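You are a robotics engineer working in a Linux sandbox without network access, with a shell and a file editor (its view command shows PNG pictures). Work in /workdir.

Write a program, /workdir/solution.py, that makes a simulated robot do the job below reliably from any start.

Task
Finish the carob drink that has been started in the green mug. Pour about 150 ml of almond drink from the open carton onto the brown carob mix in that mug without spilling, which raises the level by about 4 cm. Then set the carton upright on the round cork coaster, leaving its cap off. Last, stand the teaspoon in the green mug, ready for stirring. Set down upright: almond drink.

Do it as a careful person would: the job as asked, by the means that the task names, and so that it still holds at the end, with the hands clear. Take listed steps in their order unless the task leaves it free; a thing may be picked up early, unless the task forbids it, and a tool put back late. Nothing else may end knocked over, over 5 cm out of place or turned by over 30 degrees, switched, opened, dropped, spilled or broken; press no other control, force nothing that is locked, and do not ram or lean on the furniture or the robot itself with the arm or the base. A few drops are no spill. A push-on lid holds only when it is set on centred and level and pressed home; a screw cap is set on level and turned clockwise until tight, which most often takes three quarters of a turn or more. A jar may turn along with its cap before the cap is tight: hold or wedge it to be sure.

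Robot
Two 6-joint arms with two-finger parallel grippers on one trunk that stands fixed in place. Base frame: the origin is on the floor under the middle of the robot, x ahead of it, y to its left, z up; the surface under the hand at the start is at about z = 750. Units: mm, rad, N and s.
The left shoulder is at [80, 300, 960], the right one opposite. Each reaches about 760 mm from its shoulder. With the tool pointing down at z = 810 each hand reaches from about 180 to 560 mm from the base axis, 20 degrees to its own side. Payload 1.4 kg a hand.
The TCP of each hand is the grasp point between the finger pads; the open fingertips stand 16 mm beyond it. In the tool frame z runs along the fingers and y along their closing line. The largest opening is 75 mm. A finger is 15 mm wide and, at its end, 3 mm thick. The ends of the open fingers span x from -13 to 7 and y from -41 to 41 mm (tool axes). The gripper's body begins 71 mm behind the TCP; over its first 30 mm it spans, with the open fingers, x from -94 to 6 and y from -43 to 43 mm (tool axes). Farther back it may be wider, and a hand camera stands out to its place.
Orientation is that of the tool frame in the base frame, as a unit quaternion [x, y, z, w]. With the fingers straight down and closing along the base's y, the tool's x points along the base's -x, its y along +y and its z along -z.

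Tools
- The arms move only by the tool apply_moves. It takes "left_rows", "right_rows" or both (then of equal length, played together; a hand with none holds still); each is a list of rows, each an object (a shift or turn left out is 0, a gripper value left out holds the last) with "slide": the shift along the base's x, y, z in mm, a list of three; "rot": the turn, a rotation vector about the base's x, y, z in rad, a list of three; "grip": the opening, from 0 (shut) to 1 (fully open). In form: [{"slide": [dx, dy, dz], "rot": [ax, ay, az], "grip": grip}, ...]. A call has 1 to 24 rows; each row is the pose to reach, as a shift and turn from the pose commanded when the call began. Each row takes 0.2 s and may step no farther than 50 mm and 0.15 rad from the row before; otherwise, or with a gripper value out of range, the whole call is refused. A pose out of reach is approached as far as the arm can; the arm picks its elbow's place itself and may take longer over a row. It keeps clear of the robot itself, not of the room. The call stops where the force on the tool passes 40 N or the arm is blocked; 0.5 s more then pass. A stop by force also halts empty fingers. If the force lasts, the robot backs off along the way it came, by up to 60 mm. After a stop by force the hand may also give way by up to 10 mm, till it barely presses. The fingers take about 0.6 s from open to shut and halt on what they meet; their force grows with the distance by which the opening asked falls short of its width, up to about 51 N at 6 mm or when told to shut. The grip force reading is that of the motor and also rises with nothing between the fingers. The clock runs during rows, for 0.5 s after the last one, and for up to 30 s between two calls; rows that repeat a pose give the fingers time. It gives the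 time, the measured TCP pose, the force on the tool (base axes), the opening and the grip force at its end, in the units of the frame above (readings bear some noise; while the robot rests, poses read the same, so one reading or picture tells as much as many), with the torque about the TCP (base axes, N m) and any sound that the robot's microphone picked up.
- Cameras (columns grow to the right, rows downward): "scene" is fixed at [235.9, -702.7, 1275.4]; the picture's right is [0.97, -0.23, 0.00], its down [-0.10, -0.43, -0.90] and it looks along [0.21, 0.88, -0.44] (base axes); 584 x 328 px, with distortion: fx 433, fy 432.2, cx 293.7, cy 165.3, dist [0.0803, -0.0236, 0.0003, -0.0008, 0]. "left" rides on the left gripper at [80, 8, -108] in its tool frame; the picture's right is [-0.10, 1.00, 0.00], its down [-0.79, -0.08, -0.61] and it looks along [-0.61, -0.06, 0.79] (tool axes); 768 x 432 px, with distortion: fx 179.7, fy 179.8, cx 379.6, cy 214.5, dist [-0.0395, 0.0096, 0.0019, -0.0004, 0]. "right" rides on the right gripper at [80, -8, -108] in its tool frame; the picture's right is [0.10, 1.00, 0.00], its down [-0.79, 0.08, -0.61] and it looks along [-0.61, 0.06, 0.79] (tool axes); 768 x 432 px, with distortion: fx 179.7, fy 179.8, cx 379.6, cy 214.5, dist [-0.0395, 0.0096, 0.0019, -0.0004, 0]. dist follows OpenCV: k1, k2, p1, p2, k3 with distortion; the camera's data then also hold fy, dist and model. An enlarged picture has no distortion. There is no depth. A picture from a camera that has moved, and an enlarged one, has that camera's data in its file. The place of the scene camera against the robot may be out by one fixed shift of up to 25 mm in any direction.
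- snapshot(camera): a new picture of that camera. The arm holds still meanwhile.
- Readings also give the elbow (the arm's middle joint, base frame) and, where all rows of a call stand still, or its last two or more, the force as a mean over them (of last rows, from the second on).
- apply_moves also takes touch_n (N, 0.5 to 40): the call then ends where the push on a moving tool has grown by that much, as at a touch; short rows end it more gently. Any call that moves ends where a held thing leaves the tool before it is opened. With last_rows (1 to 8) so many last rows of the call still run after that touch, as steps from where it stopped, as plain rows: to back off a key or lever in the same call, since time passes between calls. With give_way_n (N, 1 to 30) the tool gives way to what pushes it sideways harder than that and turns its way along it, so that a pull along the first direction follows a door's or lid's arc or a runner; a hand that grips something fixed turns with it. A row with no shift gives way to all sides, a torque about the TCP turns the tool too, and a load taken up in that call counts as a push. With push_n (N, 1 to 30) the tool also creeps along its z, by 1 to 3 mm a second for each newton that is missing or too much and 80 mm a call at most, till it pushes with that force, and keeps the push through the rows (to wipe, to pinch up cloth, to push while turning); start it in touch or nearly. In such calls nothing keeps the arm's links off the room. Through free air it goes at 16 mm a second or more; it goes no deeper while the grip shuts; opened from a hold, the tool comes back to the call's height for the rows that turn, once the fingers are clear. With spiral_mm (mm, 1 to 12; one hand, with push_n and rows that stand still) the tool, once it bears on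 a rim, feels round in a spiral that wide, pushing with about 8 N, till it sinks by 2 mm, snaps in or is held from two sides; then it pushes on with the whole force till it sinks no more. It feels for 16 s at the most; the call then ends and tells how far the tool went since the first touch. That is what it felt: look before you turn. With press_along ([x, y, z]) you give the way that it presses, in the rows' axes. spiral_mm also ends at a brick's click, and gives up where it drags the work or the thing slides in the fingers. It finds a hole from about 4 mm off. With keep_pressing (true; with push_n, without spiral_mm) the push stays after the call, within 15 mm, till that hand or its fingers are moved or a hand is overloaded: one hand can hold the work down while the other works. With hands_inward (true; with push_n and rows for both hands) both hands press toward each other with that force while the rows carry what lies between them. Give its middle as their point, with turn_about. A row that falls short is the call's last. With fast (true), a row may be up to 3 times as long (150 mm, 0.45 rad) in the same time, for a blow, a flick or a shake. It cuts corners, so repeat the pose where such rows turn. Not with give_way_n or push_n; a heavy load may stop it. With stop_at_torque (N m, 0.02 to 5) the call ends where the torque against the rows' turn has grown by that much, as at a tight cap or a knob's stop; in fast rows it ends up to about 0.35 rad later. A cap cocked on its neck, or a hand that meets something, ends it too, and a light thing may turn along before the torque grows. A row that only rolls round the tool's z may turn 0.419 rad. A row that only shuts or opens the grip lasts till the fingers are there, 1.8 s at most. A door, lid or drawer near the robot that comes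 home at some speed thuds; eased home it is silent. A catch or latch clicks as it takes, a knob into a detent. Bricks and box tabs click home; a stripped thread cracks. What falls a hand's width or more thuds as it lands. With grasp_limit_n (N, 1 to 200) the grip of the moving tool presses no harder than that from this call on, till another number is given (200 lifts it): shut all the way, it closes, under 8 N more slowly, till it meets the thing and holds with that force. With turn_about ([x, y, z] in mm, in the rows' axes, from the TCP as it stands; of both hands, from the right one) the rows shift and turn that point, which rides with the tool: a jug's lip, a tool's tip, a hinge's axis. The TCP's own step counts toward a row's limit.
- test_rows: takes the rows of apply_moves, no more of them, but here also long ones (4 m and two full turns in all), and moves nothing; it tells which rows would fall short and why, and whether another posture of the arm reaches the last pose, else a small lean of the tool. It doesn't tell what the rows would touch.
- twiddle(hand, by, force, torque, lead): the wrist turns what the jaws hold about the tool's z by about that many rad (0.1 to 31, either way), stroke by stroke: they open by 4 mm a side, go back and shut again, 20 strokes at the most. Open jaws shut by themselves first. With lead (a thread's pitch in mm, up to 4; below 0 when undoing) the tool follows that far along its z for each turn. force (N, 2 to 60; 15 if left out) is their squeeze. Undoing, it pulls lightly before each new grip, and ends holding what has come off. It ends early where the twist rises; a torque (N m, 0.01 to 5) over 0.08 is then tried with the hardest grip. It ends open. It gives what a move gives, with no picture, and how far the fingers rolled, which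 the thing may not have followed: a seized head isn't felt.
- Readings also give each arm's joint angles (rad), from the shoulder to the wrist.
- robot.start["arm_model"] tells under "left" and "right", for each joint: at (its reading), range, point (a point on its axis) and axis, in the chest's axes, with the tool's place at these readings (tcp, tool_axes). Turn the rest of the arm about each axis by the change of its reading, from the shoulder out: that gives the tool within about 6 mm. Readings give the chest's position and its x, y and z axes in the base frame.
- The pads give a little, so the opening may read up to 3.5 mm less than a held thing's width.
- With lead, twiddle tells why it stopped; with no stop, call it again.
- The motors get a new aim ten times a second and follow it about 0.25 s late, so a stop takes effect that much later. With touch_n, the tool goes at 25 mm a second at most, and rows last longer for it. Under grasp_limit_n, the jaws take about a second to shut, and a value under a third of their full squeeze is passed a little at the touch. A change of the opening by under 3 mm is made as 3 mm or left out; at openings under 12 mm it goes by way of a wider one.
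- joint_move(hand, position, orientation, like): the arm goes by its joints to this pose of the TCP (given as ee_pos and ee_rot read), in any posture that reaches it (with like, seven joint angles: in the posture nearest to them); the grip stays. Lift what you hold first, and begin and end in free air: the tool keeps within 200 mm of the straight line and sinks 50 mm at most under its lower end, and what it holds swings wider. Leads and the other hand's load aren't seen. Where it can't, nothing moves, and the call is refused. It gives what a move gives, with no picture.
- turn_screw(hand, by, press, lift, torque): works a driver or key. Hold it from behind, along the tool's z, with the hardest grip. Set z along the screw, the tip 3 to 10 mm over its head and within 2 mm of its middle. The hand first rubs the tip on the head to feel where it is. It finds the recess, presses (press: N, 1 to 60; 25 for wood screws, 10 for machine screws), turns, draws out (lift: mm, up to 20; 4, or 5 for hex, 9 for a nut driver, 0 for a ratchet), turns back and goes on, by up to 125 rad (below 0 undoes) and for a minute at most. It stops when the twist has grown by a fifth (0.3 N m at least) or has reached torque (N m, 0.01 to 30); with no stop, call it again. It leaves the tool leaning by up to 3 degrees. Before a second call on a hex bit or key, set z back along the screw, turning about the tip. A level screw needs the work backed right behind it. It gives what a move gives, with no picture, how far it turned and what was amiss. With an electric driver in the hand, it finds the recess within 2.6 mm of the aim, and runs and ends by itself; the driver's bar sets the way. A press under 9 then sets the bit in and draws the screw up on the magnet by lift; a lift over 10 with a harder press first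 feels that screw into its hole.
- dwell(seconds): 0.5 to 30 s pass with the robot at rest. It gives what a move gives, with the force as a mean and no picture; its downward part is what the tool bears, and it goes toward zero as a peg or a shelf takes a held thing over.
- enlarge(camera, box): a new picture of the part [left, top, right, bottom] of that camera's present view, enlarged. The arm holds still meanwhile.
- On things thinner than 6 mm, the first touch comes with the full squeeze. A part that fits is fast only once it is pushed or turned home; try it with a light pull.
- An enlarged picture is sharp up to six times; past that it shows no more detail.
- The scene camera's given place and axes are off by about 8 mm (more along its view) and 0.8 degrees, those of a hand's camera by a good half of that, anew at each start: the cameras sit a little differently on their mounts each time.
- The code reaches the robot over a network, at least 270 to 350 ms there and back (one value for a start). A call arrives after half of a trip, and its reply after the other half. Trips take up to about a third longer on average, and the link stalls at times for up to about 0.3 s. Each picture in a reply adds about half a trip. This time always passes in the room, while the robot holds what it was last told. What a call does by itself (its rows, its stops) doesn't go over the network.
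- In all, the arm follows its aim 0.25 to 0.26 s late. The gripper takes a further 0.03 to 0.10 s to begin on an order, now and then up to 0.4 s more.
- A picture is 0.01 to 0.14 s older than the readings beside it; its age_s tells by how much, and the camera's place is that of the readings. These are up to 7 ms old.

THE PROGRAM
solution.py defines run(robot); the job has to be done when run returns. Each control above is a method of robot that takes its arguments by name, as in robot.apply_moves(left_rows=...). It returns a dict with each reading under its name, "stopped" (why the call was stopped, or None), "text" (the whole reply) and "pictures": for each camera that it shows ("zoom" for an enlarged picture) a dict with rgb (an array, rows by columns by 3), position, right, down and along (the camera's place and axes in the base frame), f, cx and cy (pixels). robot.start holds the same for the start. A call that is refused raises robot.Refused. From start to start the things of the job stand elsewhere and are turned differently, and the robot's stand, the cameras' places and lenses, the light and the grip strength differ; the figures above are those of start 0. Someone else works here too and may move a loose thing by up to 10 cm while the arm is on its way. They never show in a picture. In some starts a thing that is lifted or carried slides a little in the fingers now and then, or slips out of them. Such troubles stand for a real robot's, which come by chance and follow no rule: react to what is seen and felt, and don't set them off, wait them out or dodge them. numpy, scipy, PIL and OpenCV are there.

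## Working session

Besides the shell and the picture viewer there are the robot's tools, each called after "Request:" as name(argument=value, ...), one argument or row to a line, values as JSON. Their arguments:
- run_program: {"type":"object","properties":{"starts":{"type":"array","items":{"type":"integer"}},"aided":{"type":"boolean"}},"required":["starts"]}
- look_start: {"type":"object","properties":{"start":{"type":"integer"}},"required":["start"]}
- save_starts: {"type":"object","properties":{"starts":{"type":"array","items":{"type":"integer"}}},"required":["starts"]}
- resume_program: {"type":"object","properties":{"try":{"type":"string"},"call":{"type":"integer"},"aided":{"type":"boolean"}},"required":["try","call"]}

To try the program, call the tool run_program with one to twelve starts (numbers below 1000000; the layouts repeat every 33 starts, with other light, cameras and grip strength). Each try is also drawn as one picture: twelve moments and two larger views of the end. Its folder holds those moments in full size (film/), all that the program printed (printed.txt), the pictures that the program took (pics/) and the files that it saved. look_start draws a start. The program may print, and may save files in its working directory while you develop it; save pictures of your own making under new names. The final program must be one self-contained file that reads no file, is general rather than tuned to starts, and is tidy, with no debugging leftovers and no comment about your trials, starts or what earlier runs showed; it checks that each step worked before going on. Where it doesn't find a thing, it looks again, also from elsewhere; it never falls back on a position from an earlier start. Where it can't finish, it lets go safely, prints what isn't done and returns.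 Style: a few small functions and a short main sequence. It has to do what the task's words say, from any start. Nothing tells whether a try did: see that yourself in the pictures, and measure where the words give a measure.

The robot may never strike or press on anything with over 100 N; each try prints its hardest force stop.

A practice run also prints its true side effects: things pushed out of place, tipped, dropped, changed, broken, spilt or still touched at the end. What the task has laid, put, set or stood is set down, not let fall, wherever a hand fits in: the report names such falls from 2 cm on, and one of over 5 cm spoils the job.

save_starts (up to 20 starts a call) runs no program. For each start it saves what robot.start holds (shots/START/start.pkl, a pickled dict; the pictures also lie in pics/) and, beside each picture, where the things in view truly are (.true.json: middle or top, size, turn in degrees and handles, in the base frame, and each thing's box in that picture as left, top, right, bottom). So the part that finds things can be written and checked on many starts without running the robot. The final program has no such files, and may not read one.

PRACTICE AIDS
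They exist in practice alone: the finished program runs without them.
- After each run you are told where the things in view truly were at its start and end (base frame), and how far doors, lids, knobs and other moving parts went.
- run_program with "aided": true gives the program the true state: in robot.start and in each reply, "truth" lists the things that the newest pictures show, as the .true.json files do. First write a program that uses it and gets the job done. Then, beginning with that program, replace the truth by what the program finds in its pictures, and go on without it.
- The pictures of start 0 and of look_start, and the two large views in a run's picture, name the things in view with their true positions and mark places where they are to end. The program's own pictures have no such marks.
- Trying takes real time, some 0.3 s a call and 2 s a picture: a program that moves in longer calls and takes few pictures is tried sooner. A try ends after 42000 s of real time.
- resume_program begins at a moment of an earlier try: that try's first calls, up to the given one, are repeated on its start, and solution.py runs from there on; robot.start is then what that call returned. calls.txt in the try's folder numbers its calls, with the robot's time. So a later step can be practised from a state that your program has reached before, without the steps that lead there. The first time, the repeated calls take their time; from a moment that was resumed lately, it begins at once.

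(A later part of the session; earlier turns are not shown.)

```bash
cd /workdir; cat src/d_plan.py
```

```text
# ---------------------------------------------------------------- planning

# Where to look first
WORK_AREA = np.array([(280, -160, 750), (280, -160, 850), (280, 400, 750), (280, 400, 950), (760, -100, 750),
                      (760, 320, 750), (680, 320, 950)])
USUAL_SPOTS = {"mug": (480, 0), "coaster": (560, 150), "carton": (460, 230), "spoon": (430, -170)}
SEARCH_SHIFTS = [np.zeros(3), *(160 * ring(np.array([0, 180, 240, 300, 120, 60]) * DEG))]
CARTON_POINTS = lattice(np.linspace(-45, 45, 7), [-30, 30], np.linspace(0, CARTON[2], 28))
SPOON_POINTS = lattice([-60, -20, 20, 60], [0], [0])
HAND_POINTS = np.vstack([lattice(np.linspace(-94, 10, 7), [-58, 58], [-58]), lattice([-40, 7], [-45, 45], [-20]),
                         lattice(np.linspace(-94, 6, 5), [-45, 45], [-75, -100]),
                         lattice([65, 95], [-10, 25], [-122, -94])])


class Scene:
    """The arms and what is known of the things."""

    def __init__(self, robot):
        self.left, self.right = self.arms = [Arm(robot, name) for name in SIDE]
        self.spots = {}  # name: (x, y, yaw) for the things that stand free
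        self.handle = np.zeros(2)  # from the mug's axis to its handle; zero while that may be anywhere round it
        self.level = self.goal = None  # of the drink in the mug
        self.weight = USUAL_WEIGHT  # of the carton
        self.wet_tilt = 0.0  # of the carton when the drink last ran
        self.first_view = self.first_hold = None  # of the carton in the fingers

    def other(self, arm):
        return self.right if arm is self.left else self.left

    def room(self, balls, ignore=()):
        """The least distance of balls (x, y, z, radius) from the table, the robot's platform and the things."""
        x, y, z, radius = balls.T
        gaps = [np.where(z < 930, np.maximum(x - 150, z - 900), np.inf)] + ([] if "table" in ignore else [z - TABLE])
        for name, offset, reach, top in (("mug", 0, MUG_OUTER + 2, MUG_TOP), ("carton", 0, 55, TABLE + SPOUT_TOP + 6),
                                         ("mug", self.handle, MUG_REACH - np.hypot(*self.handle), MUG_TOP - 5)):
            if name in self.spots and name not in ignore:
                gaps.append(np.maximum(apart((x, y), self.spots[name][:2] + offset) - reach, z - top))
        return (np.min(gaps, axis=0) - radius).min()

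    def ease(self, arm, poses, load=0.0, ignore=(), fingers=True):
        """How comfortably the arm takes all these poses, as a joint margin; below zero if it cannot."""
        worst = 0.3
        for T in poses:
            worst = min(worst, arm.margin(T, load))
            if worst < 0:
                break
            balls = arm.body(arm.solve(T))
            worst = min(worst, self.room(balls if fingers else balls[:-4], ignore) / 150)
        return worst


def best(options, what):
    """The option with the greatest merit, without that merit, which comes first in each."""
    option = max(options, key=lambda option: option[0], default=None)
    if option is None:
        raise Trouble(f"no way was found to {what}")
    return option[1:]


def viewpoint(arm, scene, target, azimuth, distance, elevations, avoid=None):
    """A tool pose from which the camera has a free view of a target, as nearly from the given place as the arm can."""
    avoid = scene.other(arm).bulk() if avoid is None else avoid
    changes = lattice(np.arange(-80, 81, 20) * DEG, (np.array(elevations) - elevations[0]) * DEG,
                      [0, -50, 60, 130, 200], [0, -0.22], [0, -0.4, 0.4, -0.75, 0.75], [0, -0.6, 0.6])
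    for turned, raised, farther, nod, pan, roll in changes[np.argsort(abs(changes) @ [1.4, 3, 0.006, 1, 1.5, 0.3])]:
        heading, pitch = azimuth + turned + np.pi, elevations[0] * DEG + raised
        eye = target - (distance + farther) * pointing(heading, pitch)[:, 2]
        R = pointing(heading, pitch, roll) @ turn("x", pan) @ turn("y", 0.11 - nod)
        T = pose(eye - R @ arm.mount[:3, 3], R)
        if arm.margin(T) > 0.08:
            balls, line = arm.body(arm.solve(T)), np.c_[np.linspace(eye, target, 16)[:-4], np.full(12, 15.0)]
            if gap(balls, avoid) > 50 and scene.room(balls) > 35 and min(gap(line, avoid), scene.room(line)) > 0:
                return T
    raise Trouble(f"the {arm.name} camera finds no place to look from")


def carton_grip(pitch, askew=0.0):
    """The TCP in the carton's frame when the fingers hold its broad faces from a narrow side, pitched down.

    Fingers that come askew reach only just past the corners.
    """
    pitches = np.array([18, 30, 45, 60, 90]) * DEG
    depth, drop = np.interp(pitch, pitches, [34, 28, 28, 33, 45]), np.interp(pitch, pitches, [72, 66, 52, 44, 40])
    if abs(askew) > 12 * DEG:
        depth = 8 - 16 * np.cos(pitch) + CARTON[1] / 2 * np.sin(abs(askew))
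    face = pose([-CARTON[0] / 2, 0, CARTON[2] - drop], turn("z", askew))
    return face @ pose([depth, -np.clip(depth * np.tan(askew), -4, 4), 0], pointing(0, pitch))


def hover(T):
    """T raised until the fingertips are clear of a standing carton's top."""
    return above(T, TABLE + CARTON[2] + 32 - T[2, 3])


def grip_ease(scene, frame, grip, load=HEAVIEST):
    """How comfortably the left hand comes down over a carton that stands at frame, and bears a load."""
    arm, T = scene.left, frame @ grip
    arm.load_point = place(np.linalg.inv(grip), CARTON_MIDDLE)
    return min(scene.ease(arm, [T, above(T, CARRY_HEIGHT)], load, ["carton"]), arm.margin(hover(T)))


def pouring_grips(scene, spot):
    """The flat grips, fit for pouring, that can be taken on a carton at spot: (merit, frame, grip)."""
    for pitch, flip in itertools.product(POUR_PITCHES, (0, np.pi)):
        frame, grip = standing(spot[0], spot[1], spot[2] + flip), carton_grip(pitch)
        comfort = grip_ease(scene, frame, grip)
        if comfort > 0.05:
            yield min(comfort, 0.15) - 0.5 * (pitch - POUR_PITCHES[0]), frame, grip


def turning_grips(scene, spot):
    """Grips with which a carton at spot can be turned towards the arm: (merit, frame, grip, turn)."""
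    x, y, yaw = spot
    facing = bearing(scene.left.shoulder, spot)
    for pitch, flip, askew in lattice(np.arange(20, 91, 10), (0, 180), (0, 9, 15, 19, 23)) * DEG:
        wanted = wrap(facing - yaw - flip)
        frame, askew = standing(x, y, yaw + flip), askew * np.sign(wanted)
        comfort = grip_ease(scene, frame, carton_grip(pitch, askew), 0)
        if comfort < 0.04 or abs(wanted) > 120 * DEG:
            continue
        further = np.clip(wanted - askew, -45 * DEG, 45 * DEG)
        grip = carton_grip(pitch, askew)
        if min(grip_ease(scene, frame @ standing(0, 0, further * part, 0), grip, 0) for part in (0.5, 1)) > 0.04:
            yield min(comfort, 0.12) - 0.5 * abs(askew) - 0.03 * abs(wanted), frame, grip, further


def carried(arm, frame, load):
    """The TCP for carrying the carton at a frame, leant forward where its weight would make the wrist droop too far."""
    T = frame @ arm.hold
    for lean in np.arange(0.02, 0.29, 0.02):
        leant = frame @ pose(CARTON_MIDDLE + CARTON[0] / 2 * lean * UP, turn("y", lean)) @ pose(-CARTON_MIDDLE) @ arm.hold
        if arm.droop(T, load) < MOST_DROOP or arm.margin(leant, load) < 0.02:
            break
        T = leant
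    return T


def pour_pose(mug, hold, heading, tilt):
    """The TCP when the carton is tilted so far: as low as may be, and from DRY_TILT on with the lip over the mug."""
    out = ring(np.array(-POUR_SIDE))
    R = turn("z", heading) @ matrix(np.cross(UP, out) * tilt)
    short = np.interp(tilt, [0, 25 * DEG, DRY_TILT], [150, 85, 10])
    lip = np.r_[mug[:2], 0] - short * turn("z", heading) @ out
    carton = pose(lip - R @ (out * SPOUT_RADIUS + SPOUT_TOP * UP), R)
    points = np.vstack([place(carton, CARTON_POINTS), place(carton @ hold, HAND_POINTS)])
    floor = np.interp(np.linalg.norm(points[:, :2] - mug[:2], axis=1), [50, 62, 88, 112],
                      [MUG_TOP + 12, MUG_TOP + 4, MUG_TOP, TABLE + CARRY_HEIGHT])
    return above(carton @ hold, (floor - points[:, 2]).max())


def pour_headings(scene):
    """Headings of the held carton with which it can be tipped over the mug: (merit, heading)."""
    arm, mug = scene.left, scene.spots["mug"]
    for heading in np.arange(-120, 80, 5) * DEG:
        poses = [pour_pose(mug, arm.hold, heading, tilt) for tilt in np.linspace(LAST_TILT, 0, 7)]
        comfort = min(arm.margin(T, arm.load) for T in poses)
        if comfort > 0:
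            droop = max(arm.droop(T, arm.load) for T in poses[:4]) - 0.8 * MOST_DROOP
            yield min(comfort, 0.2) - 2.5 * max(droop, 0) - 0.02 * abs(heading - bearing(arm.shoulder, mug)), heading


def coaster_frames(scene):
    """Poses in which the held carton can be set on the coaster: (merit, frame)."""
    arm, (x, y, _) = scene.left, scene.spots["coaster"]
    for change in np.arange(-90, 91, 10) * DEG:
        frame = standing(x, y, bearing(arm.shoulder, (x, y)) + change, COASTER_TOP)
        comfort = grip_ease(scene, frame, arm.hold, arm.load)
        if comfort > 0.02:
            droop = arm.droop(frame @ arm.hold, arm.load) - MOST_DROOP
            yield min(comfort, 0.2) - 2 * max(droop, 0) - 0.05 * abs(change), frame


def spoon_grip(along, heading, pitch):
    """The TCP in the spoon's frame when the fingertips stand on the table on either side of the handle."""
    R = pointing(heading, pitch)
    lowest = min(([7, 0, 16], [-8, 0, 16]), key=lambda corner: (R @ corner)[2])
    return pose([along, 0, 0] - R @ lowest, R)


def over_spoon(T):
    """Where the hand waits over a grip T on the spoon; with flat fingers it keeps back, so as to see all of the spoon."""
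    return pose(120 * UP - 110 * (T[2, 0] < 0) * T[:3, 2] * [1, 1, 0]) @ T


def spoon_ease(scene, frame, grip):
    T = frame @ grip
    return scene.ease(scene.right, [above(T, -8), above(T, 60), over_spoon(T)], ignore=["table"])


def standing_grips(scene, spot):
    """Grips on the handle's end with the camera on the bowl's side, fit to stand the spoon up: (merit, frame, grip)."""
    for pitch in np.array([100, 110, 120]) * DEG:
        grip = spoon_grip(-48, np.pi, pitch)
        comfort = spoon_ease(scene, standing(*spot), grip)
        if comfort > 0.05:
            yield min(comfort, 0.2) - 0.2 * abs(pitch - 110 * DEG), standing(*spot), grip


def spoon_lays(scene, spot, bare):
    """Frames on the bare table where the spoon would offer a standing grip, or lie nearer the arm: (merit, frame)."""
    shoulder = scene.right.shoulder
    for shift, way in [(0, 0), *lattice([45, 95, 150], np.arange(0, 360, 45) * DEG)]:
        middle = np.r_[spot[:2], 0] + shift * ring(np.array(way))
        nearer = apart(spot, shoulder) - apart(middle, shoulder)
        if nearer < -40 or (shift and bare(np.linspace(spot * [1, 1, 0], middle, 30)).min() < 22):
            continue
        for yaw in np.arange(0, 360, 15) * DEG:
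            frame = standing(middle[0], middle[1], yaw)
            room = bare(place(frame, SPOON_POINTS)).min()
            if room > 25:
                offer = max((merit for merit, _, _ in standing_grips(scene, (middle[0], middle[1], yaw))), default=0)
                if offer > 0.11 or nearer > 40:
                    yield offer + min(room, 50) / 500 + (nearer - 1.2 * shift) / 4000, frame


def relaying_grips(scene, spot, bare):
    """Grips with which the spoon can be laid better: (merit, frame, grip, new frame).

    Fingers that come askew turn the spoon as they shut, for which it needs room.
    """
    frame, lays = standing(*spot), sorted(spoon_lays(scene, spot, bare), key=lambda lay: -lay[0])
    for heading, pitch, askew in lattice([0, 180], [48, 60, 75, 90, 105, 120], [0, -15, 15, -30, 30, -42, 42]) * DEG:
        grip = spoon_grip(-20, heading + askew, pitch)
        comfort, hold = min(spoon_ease(scene, frame, grip), 0.15), square(grip)
        room = bare(place(frame @ grip @ np.linalg.inv(hold), SPOON_POINTS)).min()
        for merit, lay in lays if comfort > 0.05 and (room > 15 or not askew) else ():
            if spoon_ease(scene, lay, hold) > 0.08:
                yield merit + comfort - 0.2 * abs(askew) - 0.1 * abs(pitch - np.pi / 2), frame, grip, lay
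                break


def spoon_in_mug(mug, heading):
    """The spoon's frame when it stands on the bottom of the mug, leaning a little along a heading."""
    R = turn("z", heading) @ turn("y", 10 * DEG) @ turn("z", np.pi) @ turn("y", np.pi / 2)
    return pose(np.r_[mug[:2], TABLE + 9] - 9 * ring(np.array(heading)) - R @ SPOON_TIP, R)


def backed_off(T):
    """T drawn back along the fingers and up, clear of the mug and the spoon in it."""
    return above(T @ pose([0, 0, -60]), 30)


def spoon_headings(scene):
    """Headings with which the held spoon can be lowered into the mug: (merit, heading)."""
    arm, mug = scene.right, scene.spots["mug"]
    for change in np.arange(-90, 91, 10) * DEG:
        heading = bearing(arm.shoulder, mug) + change
        T = spoon_in_mug(mug, heading) @ arm.hold
        comfort = scene.ease(arm, [T, above(T, 115), backed_off(T)], fingers=False)
        if comfort > 0.03:
            yield comfort - 0.03 * abs(change), heading
```

```bash
cd /workdir; cat src/e_steps.py src/f_main.py
```

```text
# ---------------------------------------------------------------- moving about and looking

def travel(arm, scene, q):
    """Swings an arm to a posture, lifting it over the things where they are in the way."""
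    start, lift, other = arm.joints(), np.array([0, -0.35, 0, 0, 0, 0]), scene.other(arm).bulk()

    def clearance(postures):
        return min(min(scene.room(balls), gap(balls, other)) for balls in map(arm.body, postures))

    needed = min(clearance([start, q]) - 8, 40)
    for route in ([q], [q + lift, q], [start + lift, q + lift, q], [start + lift, PARKED[arm.name], q + lift, q]):
        if clearance(np.vstack([np.linspace(A, B, 12) for A, B in zip([start] + route, route)])) > needed:
            return arm.swing(*route)
    raise Trouble(f"the {arm.name} arm finds no free way")


def park(arm, scene):
    travel(arm, scene, np.array(PARKED[arm.name]))


def survey(scene):
    """Looks at the table with both hands from several postures, to find the things and the arms' own errors."""
    views = []
    for arm in scene.arms:
        T = arm.pose()
        if T[2, 3] < 940:
            raised = pose([T[0, 3] - 10, T[1, 3], 1070], pointing(bearing(arm.shoulder, T[:2, 3]), 1.0))
            arm.move(above(T, 940 - T[2, 3]), raised)
    scene.left.swing(PARKED["left"])
    for arm in (scene.right, scene.left):
        fingers = []
        for q in LOOKOUTS[arm.name]:
            arm.swing(q)
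            views.append(arm.look(WORK_AREA))
            if q in LOOKOUTS[arm.name][::3]:
                fingers.append(arm.look(box=[290, 160, 470, 260]))
        arm.tips = find_fingertips(fingers)
        arm.swing(PARKED[arm.name])
    scene.spots = calibrate(scene.arms, views)


def sight(arm, name, centre, reach=110):
    """Looks for a thing round a centre from where the arm is; gives its spot and the view, or None."""
    if name == "spoon":
        view = arm.look(around(centre, reach + 60))
        spot = spot_spoon(view, centre, reach)
    else:
        view = arm.look(around(centre, reach + 30, THINGS[name][1]))
        spot, _ = spot_thing(view, name, centre, reach + 70) or (None, None)
    return None if spot is None else (spot, view)


def look_from(arm, scene, *where):
    travel(arm, scene, arm.solve(viewpoint(arm, scene, *where)))


def go_and_sight(arm, scene, name, centre, aside):
    """Like sight, from a place on the arm's own side of the centre, or turned aside from that."""
    target = np.r_[centre[:2], THINGS[name][1] if name in THINGS else TABLE]
    try:
        T = viewpoint(arm, scene, target, bearing(target, arm.shoulder) + aside, 270, (55, 48, 62, 40, 33))
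    except Trouble:
        return None
    travel(arm, scene, arm.solve(T))
    return sight(arm, name, target)


def find(arm, scene, name):
    """Looks for a thing where it was last, then all round and from other sides; gives its spot and the view.

    Other things can pass for the spoon in a single view, so that has to show in the same place from a second side.
    """
    last = scene.spots.get(name, USUAL_SPOTS[name])[:2]
    for aside, shift in itertools.product((0, 0.8, -0.8), SEARCH_SHIFTS):
        found = first = go_and_sight(arm, scene, name, last + shift[:2], aside)
        if first and name == "spoon":
            found = go_and_sight(arm, scene, name, first[0], 0.5 - aside)
        if found and apart(found[0], first[0]) < 25:
            scene.spots[name] = found[0]
            if name == "mug":
                scene.handle = handle_offset(found[1], found[0])
            return found
    raise Trouble(f"the {name} was not found")


# ---------------------------------------------------------------- the carton

def look_at_print(arm):
    """A picture of the held carton's near face, up to the fingers."""
    return arm.look(place(arm.pose(), [[0, -60, 0], [0, 60, 0], [120, -40, -30], [120, 45, -30]]))


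def correct_hold(scene):
    """Looks how the carton sits in the fingers and corrects the hold; False after a long slide.

    An upright carton whose print has gone out of sight has slid all the way down to the table.
    """
    arm, first, frame = scene.left, scene.first_hold, scene.left.held_pose()
    hold = slid_hold(scene.first_view, look_at_print(arm), first)
    if hold is None:
        if frame[2, 2] > np.cos(25 * DEG):
            arm.hold = np.linalg.inv(above(frame, TABLE - frame[2, 3])) @ arm.pose()
        return False
    arm.hold = hold
    return np.linalg.norm((hold - first)[:3, 3]) < 20 and hold[:3, 2] @ first[:3, 2] > np.cos(12 * DEG)


def check_carton(scene):
    if not correct_hold(scene):
        raise Trouble("the carton has slid in the fingers")


def grasp_carton(scene, frame, grip):
    """Comes down over the carton that was seen at frame and grips it; False if it turns out not to be there."""
    arm = scene.left
    travel(arm, scene, arm.solve(above(hover(frame @ grip), 25)))
    arm.move(hover(frame @ grip))
    frame = carton_nearby(arm.look(place(frame, lattice([-60, 45], [-50, 50], [150, 205]))), frame)
    if frame is None:
        return False
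    T = frame @ grip
    arm.move(above(hover(T), -10))
    arm.move(above(T, 10), step=20)
    if np.linalg.norm(arm.pose()[:3, 3] - above(T, 10)[:3, 3]) < 15:
        arm.move(T)
        if arm.shut(frame, CARTON[1] - 7, CARTON[1] + 4, CARTON_SQUEEZE):
            arm.load_point = place(np.linalg.inv(arm.hold), CARTON_MIDDLE)
            scene.first_view, scene.first_hold = look_at_print(arm), arm.hold
            del scene.spots["carton"]
            return True
    leave_carton(scene)
    return False


def leave_carton(scene):
    """Opens the left hand and draws it up and away from the standing carton."""
    arm = scene.left
    if arm.hold is not None:
        scene.spots["carton"] = spot_of(arm.held_pose())
    arm.open()
    arm.move(above(hover(arm.pose()), 20), step=25)


def lift_carton(scene):
    """Raises the carton to be carried. It is first lifted too firmly and then let sag, which shows its weight."""
    arm = scene.left
    frame, firm, slack = standing(*spot_of(arm.held_pose())), 1.05 * scene.weight, 0.8 * scene.weight
    way = arm.line(carried(arm, above(frame, 22), scene.weight), step=5, angle=0.05)
    arm.play([arm.joints()] * 3 + way + way[-1:], [firm / 3, firm * 2 / 3] + [firm] * (1 + len(way)) + [slack])
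    arm.move(carried(arm, above(frame, CARRY_HEIGHT), arm.load), step=10, angle=0.06)
    scene.weight = max(arm.load, HEAVIEST / 2)


def take_carton(scene):
    """Lifts the carton in a grip fit for pouring; where it offers none, it is first turned where it stands."""
    arm = scene.left
    park(scene.right, scene)
    for _ in range(8):
        spot, _ = find(arm, scene, "carton")
        options = list(pouring_grips(scene, spot))
        if not options:
            frame, grip, further = best(turning_grips(scene, spot), "grip the carton")
            if grasp_carton(scene, frame, grip):
                arm.move(arm.held_pose() @ standing(0, 0, further, 0) @ arm.hold, step=10, angle=0.06)
                leave_carton(scene)
        elif grasp_carton(scene, *best(options, "grip the carton")):
            return lift_carton(scene)
    raise Trouble("the carton could not be gripped")


def carry(scene, frame):
    """Carries the carton upright and low over the table to a frame, round the mug where that is in the way."""
    arm, start, mug = scene.left, scene.left.held_pose(), scene.spots["mug"]
    halfway = between(start, frame, 1)
    halfway = halfway[len(halfway) // 2]
    away = ring(bearing(mug, halfway[:2, 3]))
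    for route in (*([pose(detour * away) @ halfway] for detour in (0, 30, 60, 100)), [above(start, 100), above(frame, 100)]):
        frames = [F for A, B in zip([start] + route, route + [frame]) for F in between(A, B, 20, 0.08)]
        cartons = np.vstack([place(F, CARTON_POINTS) for F in frames])
        clear = len(route) > 1 or scene.room(np.c_[cartons, np.zeros(len(cartons))], ["table"]) > 8
        if clear and scene.ease(arm, [F @ arm.hold for F in frames], arm.load) > 0.02:
            return arm.move(*(carried(arm, F, arm.load) for F in frames), angle=0.125)
    raise Trouble("the carton finds no free way")


def set_down(scene, frame):
    """Lowers the carton to a frame, lets the surface take its weight and lets go."""
    arm = scene.left
    T = frame @ arm.hold
    way = arm.line(above(T, min(arm.pose()[2, 3] - T[2, 3], 10)), T, step=8, angle=0.06)
    arm.play(way + way[-1:] * 5, np.linspace(arm.load, 0, 6))
    leave_carton(scene)


def watch_mug(arm, scene):
    """A view of the mug and the room over it, by which its spot is corrected; None if the mug is no longer there."""
    mug = scene.spots["mug"]
    view = arm.look(np.vstack([around(mug, 52, MUG_TOP), np.r_[mug[:2], MUG_TOP + 90]]))
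    seen = refine(view, "mug", mug)
    if seen is None:
        return None
    scene.spots["mug"] = seen[0]
    return view


def tip(scene, heading, end):
    """Changes the carton's tilt to end, briskly where it is so great that the drink may run."""
    arm, poses, axis = scene.left, [], scene.left.held_pose()[:3, 2]
    tilt = np.arctan2(axis @ ring(heading - POUR_SIDE), axis[2])
    while tilt != end or not poses:
        pace = (6.5 if tilt > DRY_TILT else 4.5) * DEG
        tilt = np.clip(end, tilt - pace, tilt + pace)
        T = pour_pose(scene.spots["mug"], arm.hold, heading, tilt)
        poses.append(carried(arm, T @ np.linalg.inv(arm.hold), arm.load) if tilt == 0 else T)
    arm.move(*poses, angle=0.125)


def run_stream(scene, heading):
    """Tips the carton until a full stream runs, and keeps that up until the level is about to reach its goal.

    A thin stream breaks up into stray drops, so the steps are brisk until it is full, and never go back.
    While splashes hide the level it is reckoned from the stream's width, on the safe side.
    """
    arm, tilt, level, width, rate = scene.left, DRY_TILT, scene.level, 0.0, 0.0
    tip(scene, heading, tilt)
    check_carton(scene)
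    for _ in range(60):
        passed = LOOK_TIME
        most = max((scene.goal - level + 4.5 * (2 - width)) / YIELD, scene.wet_tilt - 7 * DEG - tilt)
        step = min(np.interp(width, [1.5, 3.8], [4.5, 0]) * DEG, most)
        if step > 0.8 * DEG:
            tilt, passed = tilt + step, LOOK_TIME + STEP_TIME
            if tilt > LAST_TILT:
                return
            arm.move(pour_pose(scene.spots["mug"], arm.hold, heading, tilt))
        view = watch_mug(scene.right, scene)
        if view is None:
            return
        width = stream_width(view, scene.spots["mug"])
        rate = FLOW * width ** 2
        level = (drink_level(view, scene.spots["mug"], scene.level - 5, level + rate * passed + 10)
                 or level + 1.4 * (rate or 6) * passed)
        if scene.goal - level < max(rate * AFTERFLOW, 2.5):
            scene.wet_tilt = tilt
            return


def pour_once(scene, heading):
    """Brings the carton beside the mug, lets the drink run if the mug is still there, and rights the carton."""
    arm = scene.left
    carry(scene, pour_pose(scene.spots["mug"], arm.hold, heading, 0) @ np.linalg.inv(arm.hold))
    check_carton(scene)
    if watch_mug(scene.right, scene):
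        try:
            run_stream(scene, heading)
        finally:
            if arm.hold is not None:
                tip(scene, heading, 0)


def get_ready_to_pour(scene):
    """Chooses the way to tip the carton and puts the right camera where it looks into the mug; gives the heading."""
    left, mug = scene.left, scene.spots["mug"]
    heading, = best(pour_headings(scene), "tip the carton over the mug")
    poses = [pour_pose(mug, left.hold, heading, tilt) for tilt in np.linspace(0, LAST_TILT, 6)]
    postures = [left.solve(T) for T in between(left.pose(), poses[0], 80, 0.4) + poses]
    swept = np.vstack([left.bulk(left.aim(q, load)) for q in postures if q is not None for load in (0, left.load)])
    look_from(scene.right, scene, np.r_[mug[:2], MUG_TOP - 20], heading - POUR_SIDE, 370, (55, 53, 57), swept)
    return heading


def read_level(scene):
    """Reads the resting level in the mug, and at the first time sets its goal; False if it is not seen."""
    view = watch_mug(scene.right, scene)
    level = view and drink_level(view, scene.spots["mug"], *((scene.level - 8, 80) if scene.goal else (10, 48)))
    if level:
        scene.level, scene.goal = level, scene.goal or level + RISE
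    return bool(level)


def pour_drink(scene):
    """Pours until the level in the mug has risen by RISE."""
    take_carton(scene)
    for _ in range(6):
        heading = get_ready_to_pour(scene)
        check_carton(scene)
        if read_level(scene) and scene.level < scene.goal - SHORTFALL:
            pour_once(scene, heading)
        if not read_level(scene):
            find(scene.right, scene, "mug")
        elif scene.level >= scene.goal - SHORTFALL:
            return
    raise Trouble("the level in the mug did not come right")


def coaster_shows(view, spot):
    """Whether enough of the coaster's rim shows round a spot, with the carton over it."""
    return refine(view, "coaster", spot * [1, 1, 0], share=0.14) is not None


def set_carton_on_coaster(scene):
    """Sets the carton on the coaster and looks that it stands there."""
    left, right = scene.arms
    if left.hold is None:
        take_carton(scene)
    for aside in (0, 0.7, -0.7, 0):
        coaster, _ = find(right, scene, "coaster")
        frame, = best(coaster_frames(scene), "reach the coaster")
        postures = np.linspace(left.joints(), left.solve(above(frame @ left.hold, CARRY_HEIGHT)), 5)
        look_from(right, scene, np.r_[coaster[:2], TABLE], bearing(coaster, right.shoulder) + aside, 380, (48, 42, 54),
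                  np.vstack([left.bulk(left.aim(q, left.load)) for q in postures]))
        check_carton(scene)
        waiting = left.held_pose()
        carry(scene, above(frame, CARRY_HEIGHT))
        check_carton(scene)
        if coaster_shows(right.look(around(coaster, 80)), coaster):
            break
        carry(scene, waiting)
    else:
        raise Trouble("the coaster was not seen under the carton")
    set_down(scene, frame)
    views = [right.look(around(coaster, 80))]
    park(right, scene)
    carton, view = find(left, scene, "carton")
    if apart(carton, coaster) > 22 or not any(coaster_shows(v, coaster) for v in views + [view]):
        raise Trouble("the carton did not come to stand on the coaster")


# ---------------------------------------------------------------- the spoon

def touch_down(arm, T):
    """Lowers the fingertips to T and on in small steps, until the table stops them."""
    arm.move(above(T, 14), step=20)
    for _ in range(8):
        before = arm.pose()[2, 3]
        arm.move(above(T, before - T[2, 3] - 5))
        if before - arm.pose()[2, 3] < 2 and before < T[2, 3] + 9:
            return
    raise Trouble("the fingertips did not meet the table")


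def grasp_spoon(scene, frame, grip):
    """Picks up the spoon that was seen at frame; False if it turns out not to be there."""
    arm = scene.right
    arm.open(SPOON_OPENING)
    travel(arm, scene, arm.solve(over_spoon(frame @ grip)))
    expected = spot_of(frame)
    spot, _ = sight(arm, "spoon", expected, 30) or (None, None)
    if spot is None or apart(spot, expected) > 20 or abs(wrap(spot[2] - expected[2])) > 0.15:
        return False
    frame = standing(*spot)
    touch_down(arm, frame @ grip)
    frame = above(frame, (arm.pose() - frame @ grip)[2, 3])
    gripped = arm.shut(frame, 0.8, 13)
    if not gripped:
        arm.open(SPOON_OPENING)
    arm.move(above(arm.pose(), 35), step=15)
    return gripped


def lay_spoon(scene, frame):
    """Lays the spoon on the table at frame and draws the hand up."""
    arm = scene.right
    T = frame @ arm.hold
    arm.swing(arm.solve(above(T, 35)))
    touch_down(arm, T)
    arm.open(SPOON_OPENING)
    arm.move(over_spoon(T), step=25)
    scene.spots["spoon"] = spot_of(frame)


def take_spoon(scene):
    """Lifts the spoon in a grip fit to stand it up; where it offers none, it is first laid another way round."""
    arm = scene.right
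    find(arm, scene, "mug")
    for _ in range(8):
        spot, view = find(arm, scene, "spoon")
        options = list(standing_grips(scene, spot))
        if not options:
            frame, grip, lay = best(relaying_grips(scene, spot, bare_table(view, spot)), "grip the spoon")
            if grasp_spoon(scene, frame, grip):
                lay_spoon(scene, lay)
            else:
                arm.move(over_spoon(frame @ grip))
        else:
            frame, grip = best(options, "grip the spoon")
            gripped = grasp_spoon(scene, frame, grip)
            arm.move(over_spoon(frame @ grip))
            if gripped:
                return
    raise Trouble("the spoon could not be gripped")


def aim_spoon(scene, aside):
    """Brings the spoon's tip over the mug, watched by the left camera.

    Gives the TCP's pose with the spoon standing, and a view of the mug still empty; None if the mug has moved.
    """
    left, right = scene.arms
    mug, _ = find(left, scene, "mug")
    heading, = best(spoon_headings(scene), "bring the spoon over the mug")
    T = spoon_in_mug(mug, heading) @ right.hold
    swept = np.vstack([right.body(q) for q in np.linspace(right.joints(), right.solve(above(T, 115)), 5)])
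    look_from(left, scene, np.r_[mug[:2], MUG_TOP + 20], heading + np.pi / 2 + aside, 330, (30, 38, 46), swept)
    travel(right, scene, right.solve(above(T, 165)))
    empty = left.look(around(mug, 80, MUG_TOP + 100))
    right.move(above(T, 115))
    view = left.look(around(mug, 80, MUG_TOP + 100))
    if refine(view, "mug", mug) is None:
        right.move(above(T, 165))
        return None
    bowl = newcomer(empty, view, mug)
    if len(bowl) < 40:
        raise Trouble("the spoon is not seen over the mug")
    miss = bowl[np.argsort(bowl[:, 2])[:15]].mean(0) - place(right.held_pose(), SPOON_TIP)
    if np.linalg.norm(miss) > 28:
        raise Trouble("the spoon has slid in the fingers")
    return pose(-miss * [1, 1, 0.5]) @ T, empty


def stand_spoon(scene):
    """Stands the spoon in the mug, bowl down, and looks that it is there."""
    left, right = scene.arms
    park(left, scene)
    take_spoon(scene)
    aimed = aim_spoon(scene, 0) or aim_spoon(scene, -0.4) or aim_spoon(scene, 0.4)
    if aimed is None:
        raise Trouble("the mug was not seen under the spoon")
    T, empty = aimed
    right.move(above(T, 100), above(T, 15), step=15)
    right.move(T)
    right.open(35)
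    right.move(backed_off(T), above(backed_off(T), 80), step=20)
    park(right, scene)
    if len(newcomer(empty, left.look(box=empty.box), scene.spots["mug"])) < 40:
        raise Trouble("the spoon is not seen in the mug")
    park(left, scene)


# ---------------------------------------------------------------- the job

def put_carton_back(scene):
    """Sets the held carton down where it is, or where it was taken if it would come to stand on the coaster's edge."""
    arm = scene.left
    correct_hold(scene)
    frame = standing(*spot_of(arm.held_pose()))
    if apart(frame[:2, 3], scene.spots.get("coaster", (0, 0))) < 105:
        frame = arm.taken_at
        lift_carton(scene)
        carry(scene, above(frame, CARRY_HEIGHT))
    set_down(scene, frame)


def let_go(scene):
    """Puts down what the hands hold, opens them and takes them out of the way."""
    left, right = scene.arms
    if left.hold is not None:
        put_carton_back(scene)
    scene.spots.setdefault("carton", np.r_[left.pose()[:2, 3], 0])
    if left.pose()[2, 3] < TABLE + CARTON[2] + 25:
        leave_carton(scene)
    park(left, scene)
    if right.hold is None:
        right.open(SPOON_OPENING)
    right.move(above(right.pose(), max(TABLE + (120 if right.hold is None else 240) - right.pose()[2, 3], 0)), step=25)
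    if right.hold is not None:
        travel(right, scene, right.solve(over_spoon(right.taken_at @ right.hold)))
        lay_spoon(scene, right.taken_at)
    park(right, scene)


def succeeds(robot, scene, action):
    try:
        action(scene)
    except (Trouble, robot.Refused) as trouble:
        print(f"{action.__name__}: {trouble}")
        return False
    return True


def attempt(robot, scene, step, tries=6):
    """Does a step, starting it afresh with empty hands after a trouble; tells whether it got done."""
    for _ in range(tries):
        if succeeds(robot, scene, step):
            return True
        if not any(succeeds(robot, scene, let_go) for _ in range(3)):
            break
    return False


STEPS = {"finding the things": survey, "pouring the almond drink": pour_drink,
         "setting the carton on the coaster": set_carton_on_coaster, "standing the spoon in the mug": stand_spoon}


def run(robot):
    scene = Scene(robot)
    for done, step in enumerate(STEPS.values()):
        if not attempt(robot, scene, step):
            print("Not done:", ", ".join(list(STEPS)[done:]))
            return
    print(f"Done: the level has risen by {scene.level - scene.goal + RISE:.0f} mm, the carton is on the coaster "
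          "and the spoon stands in the mug.")
```

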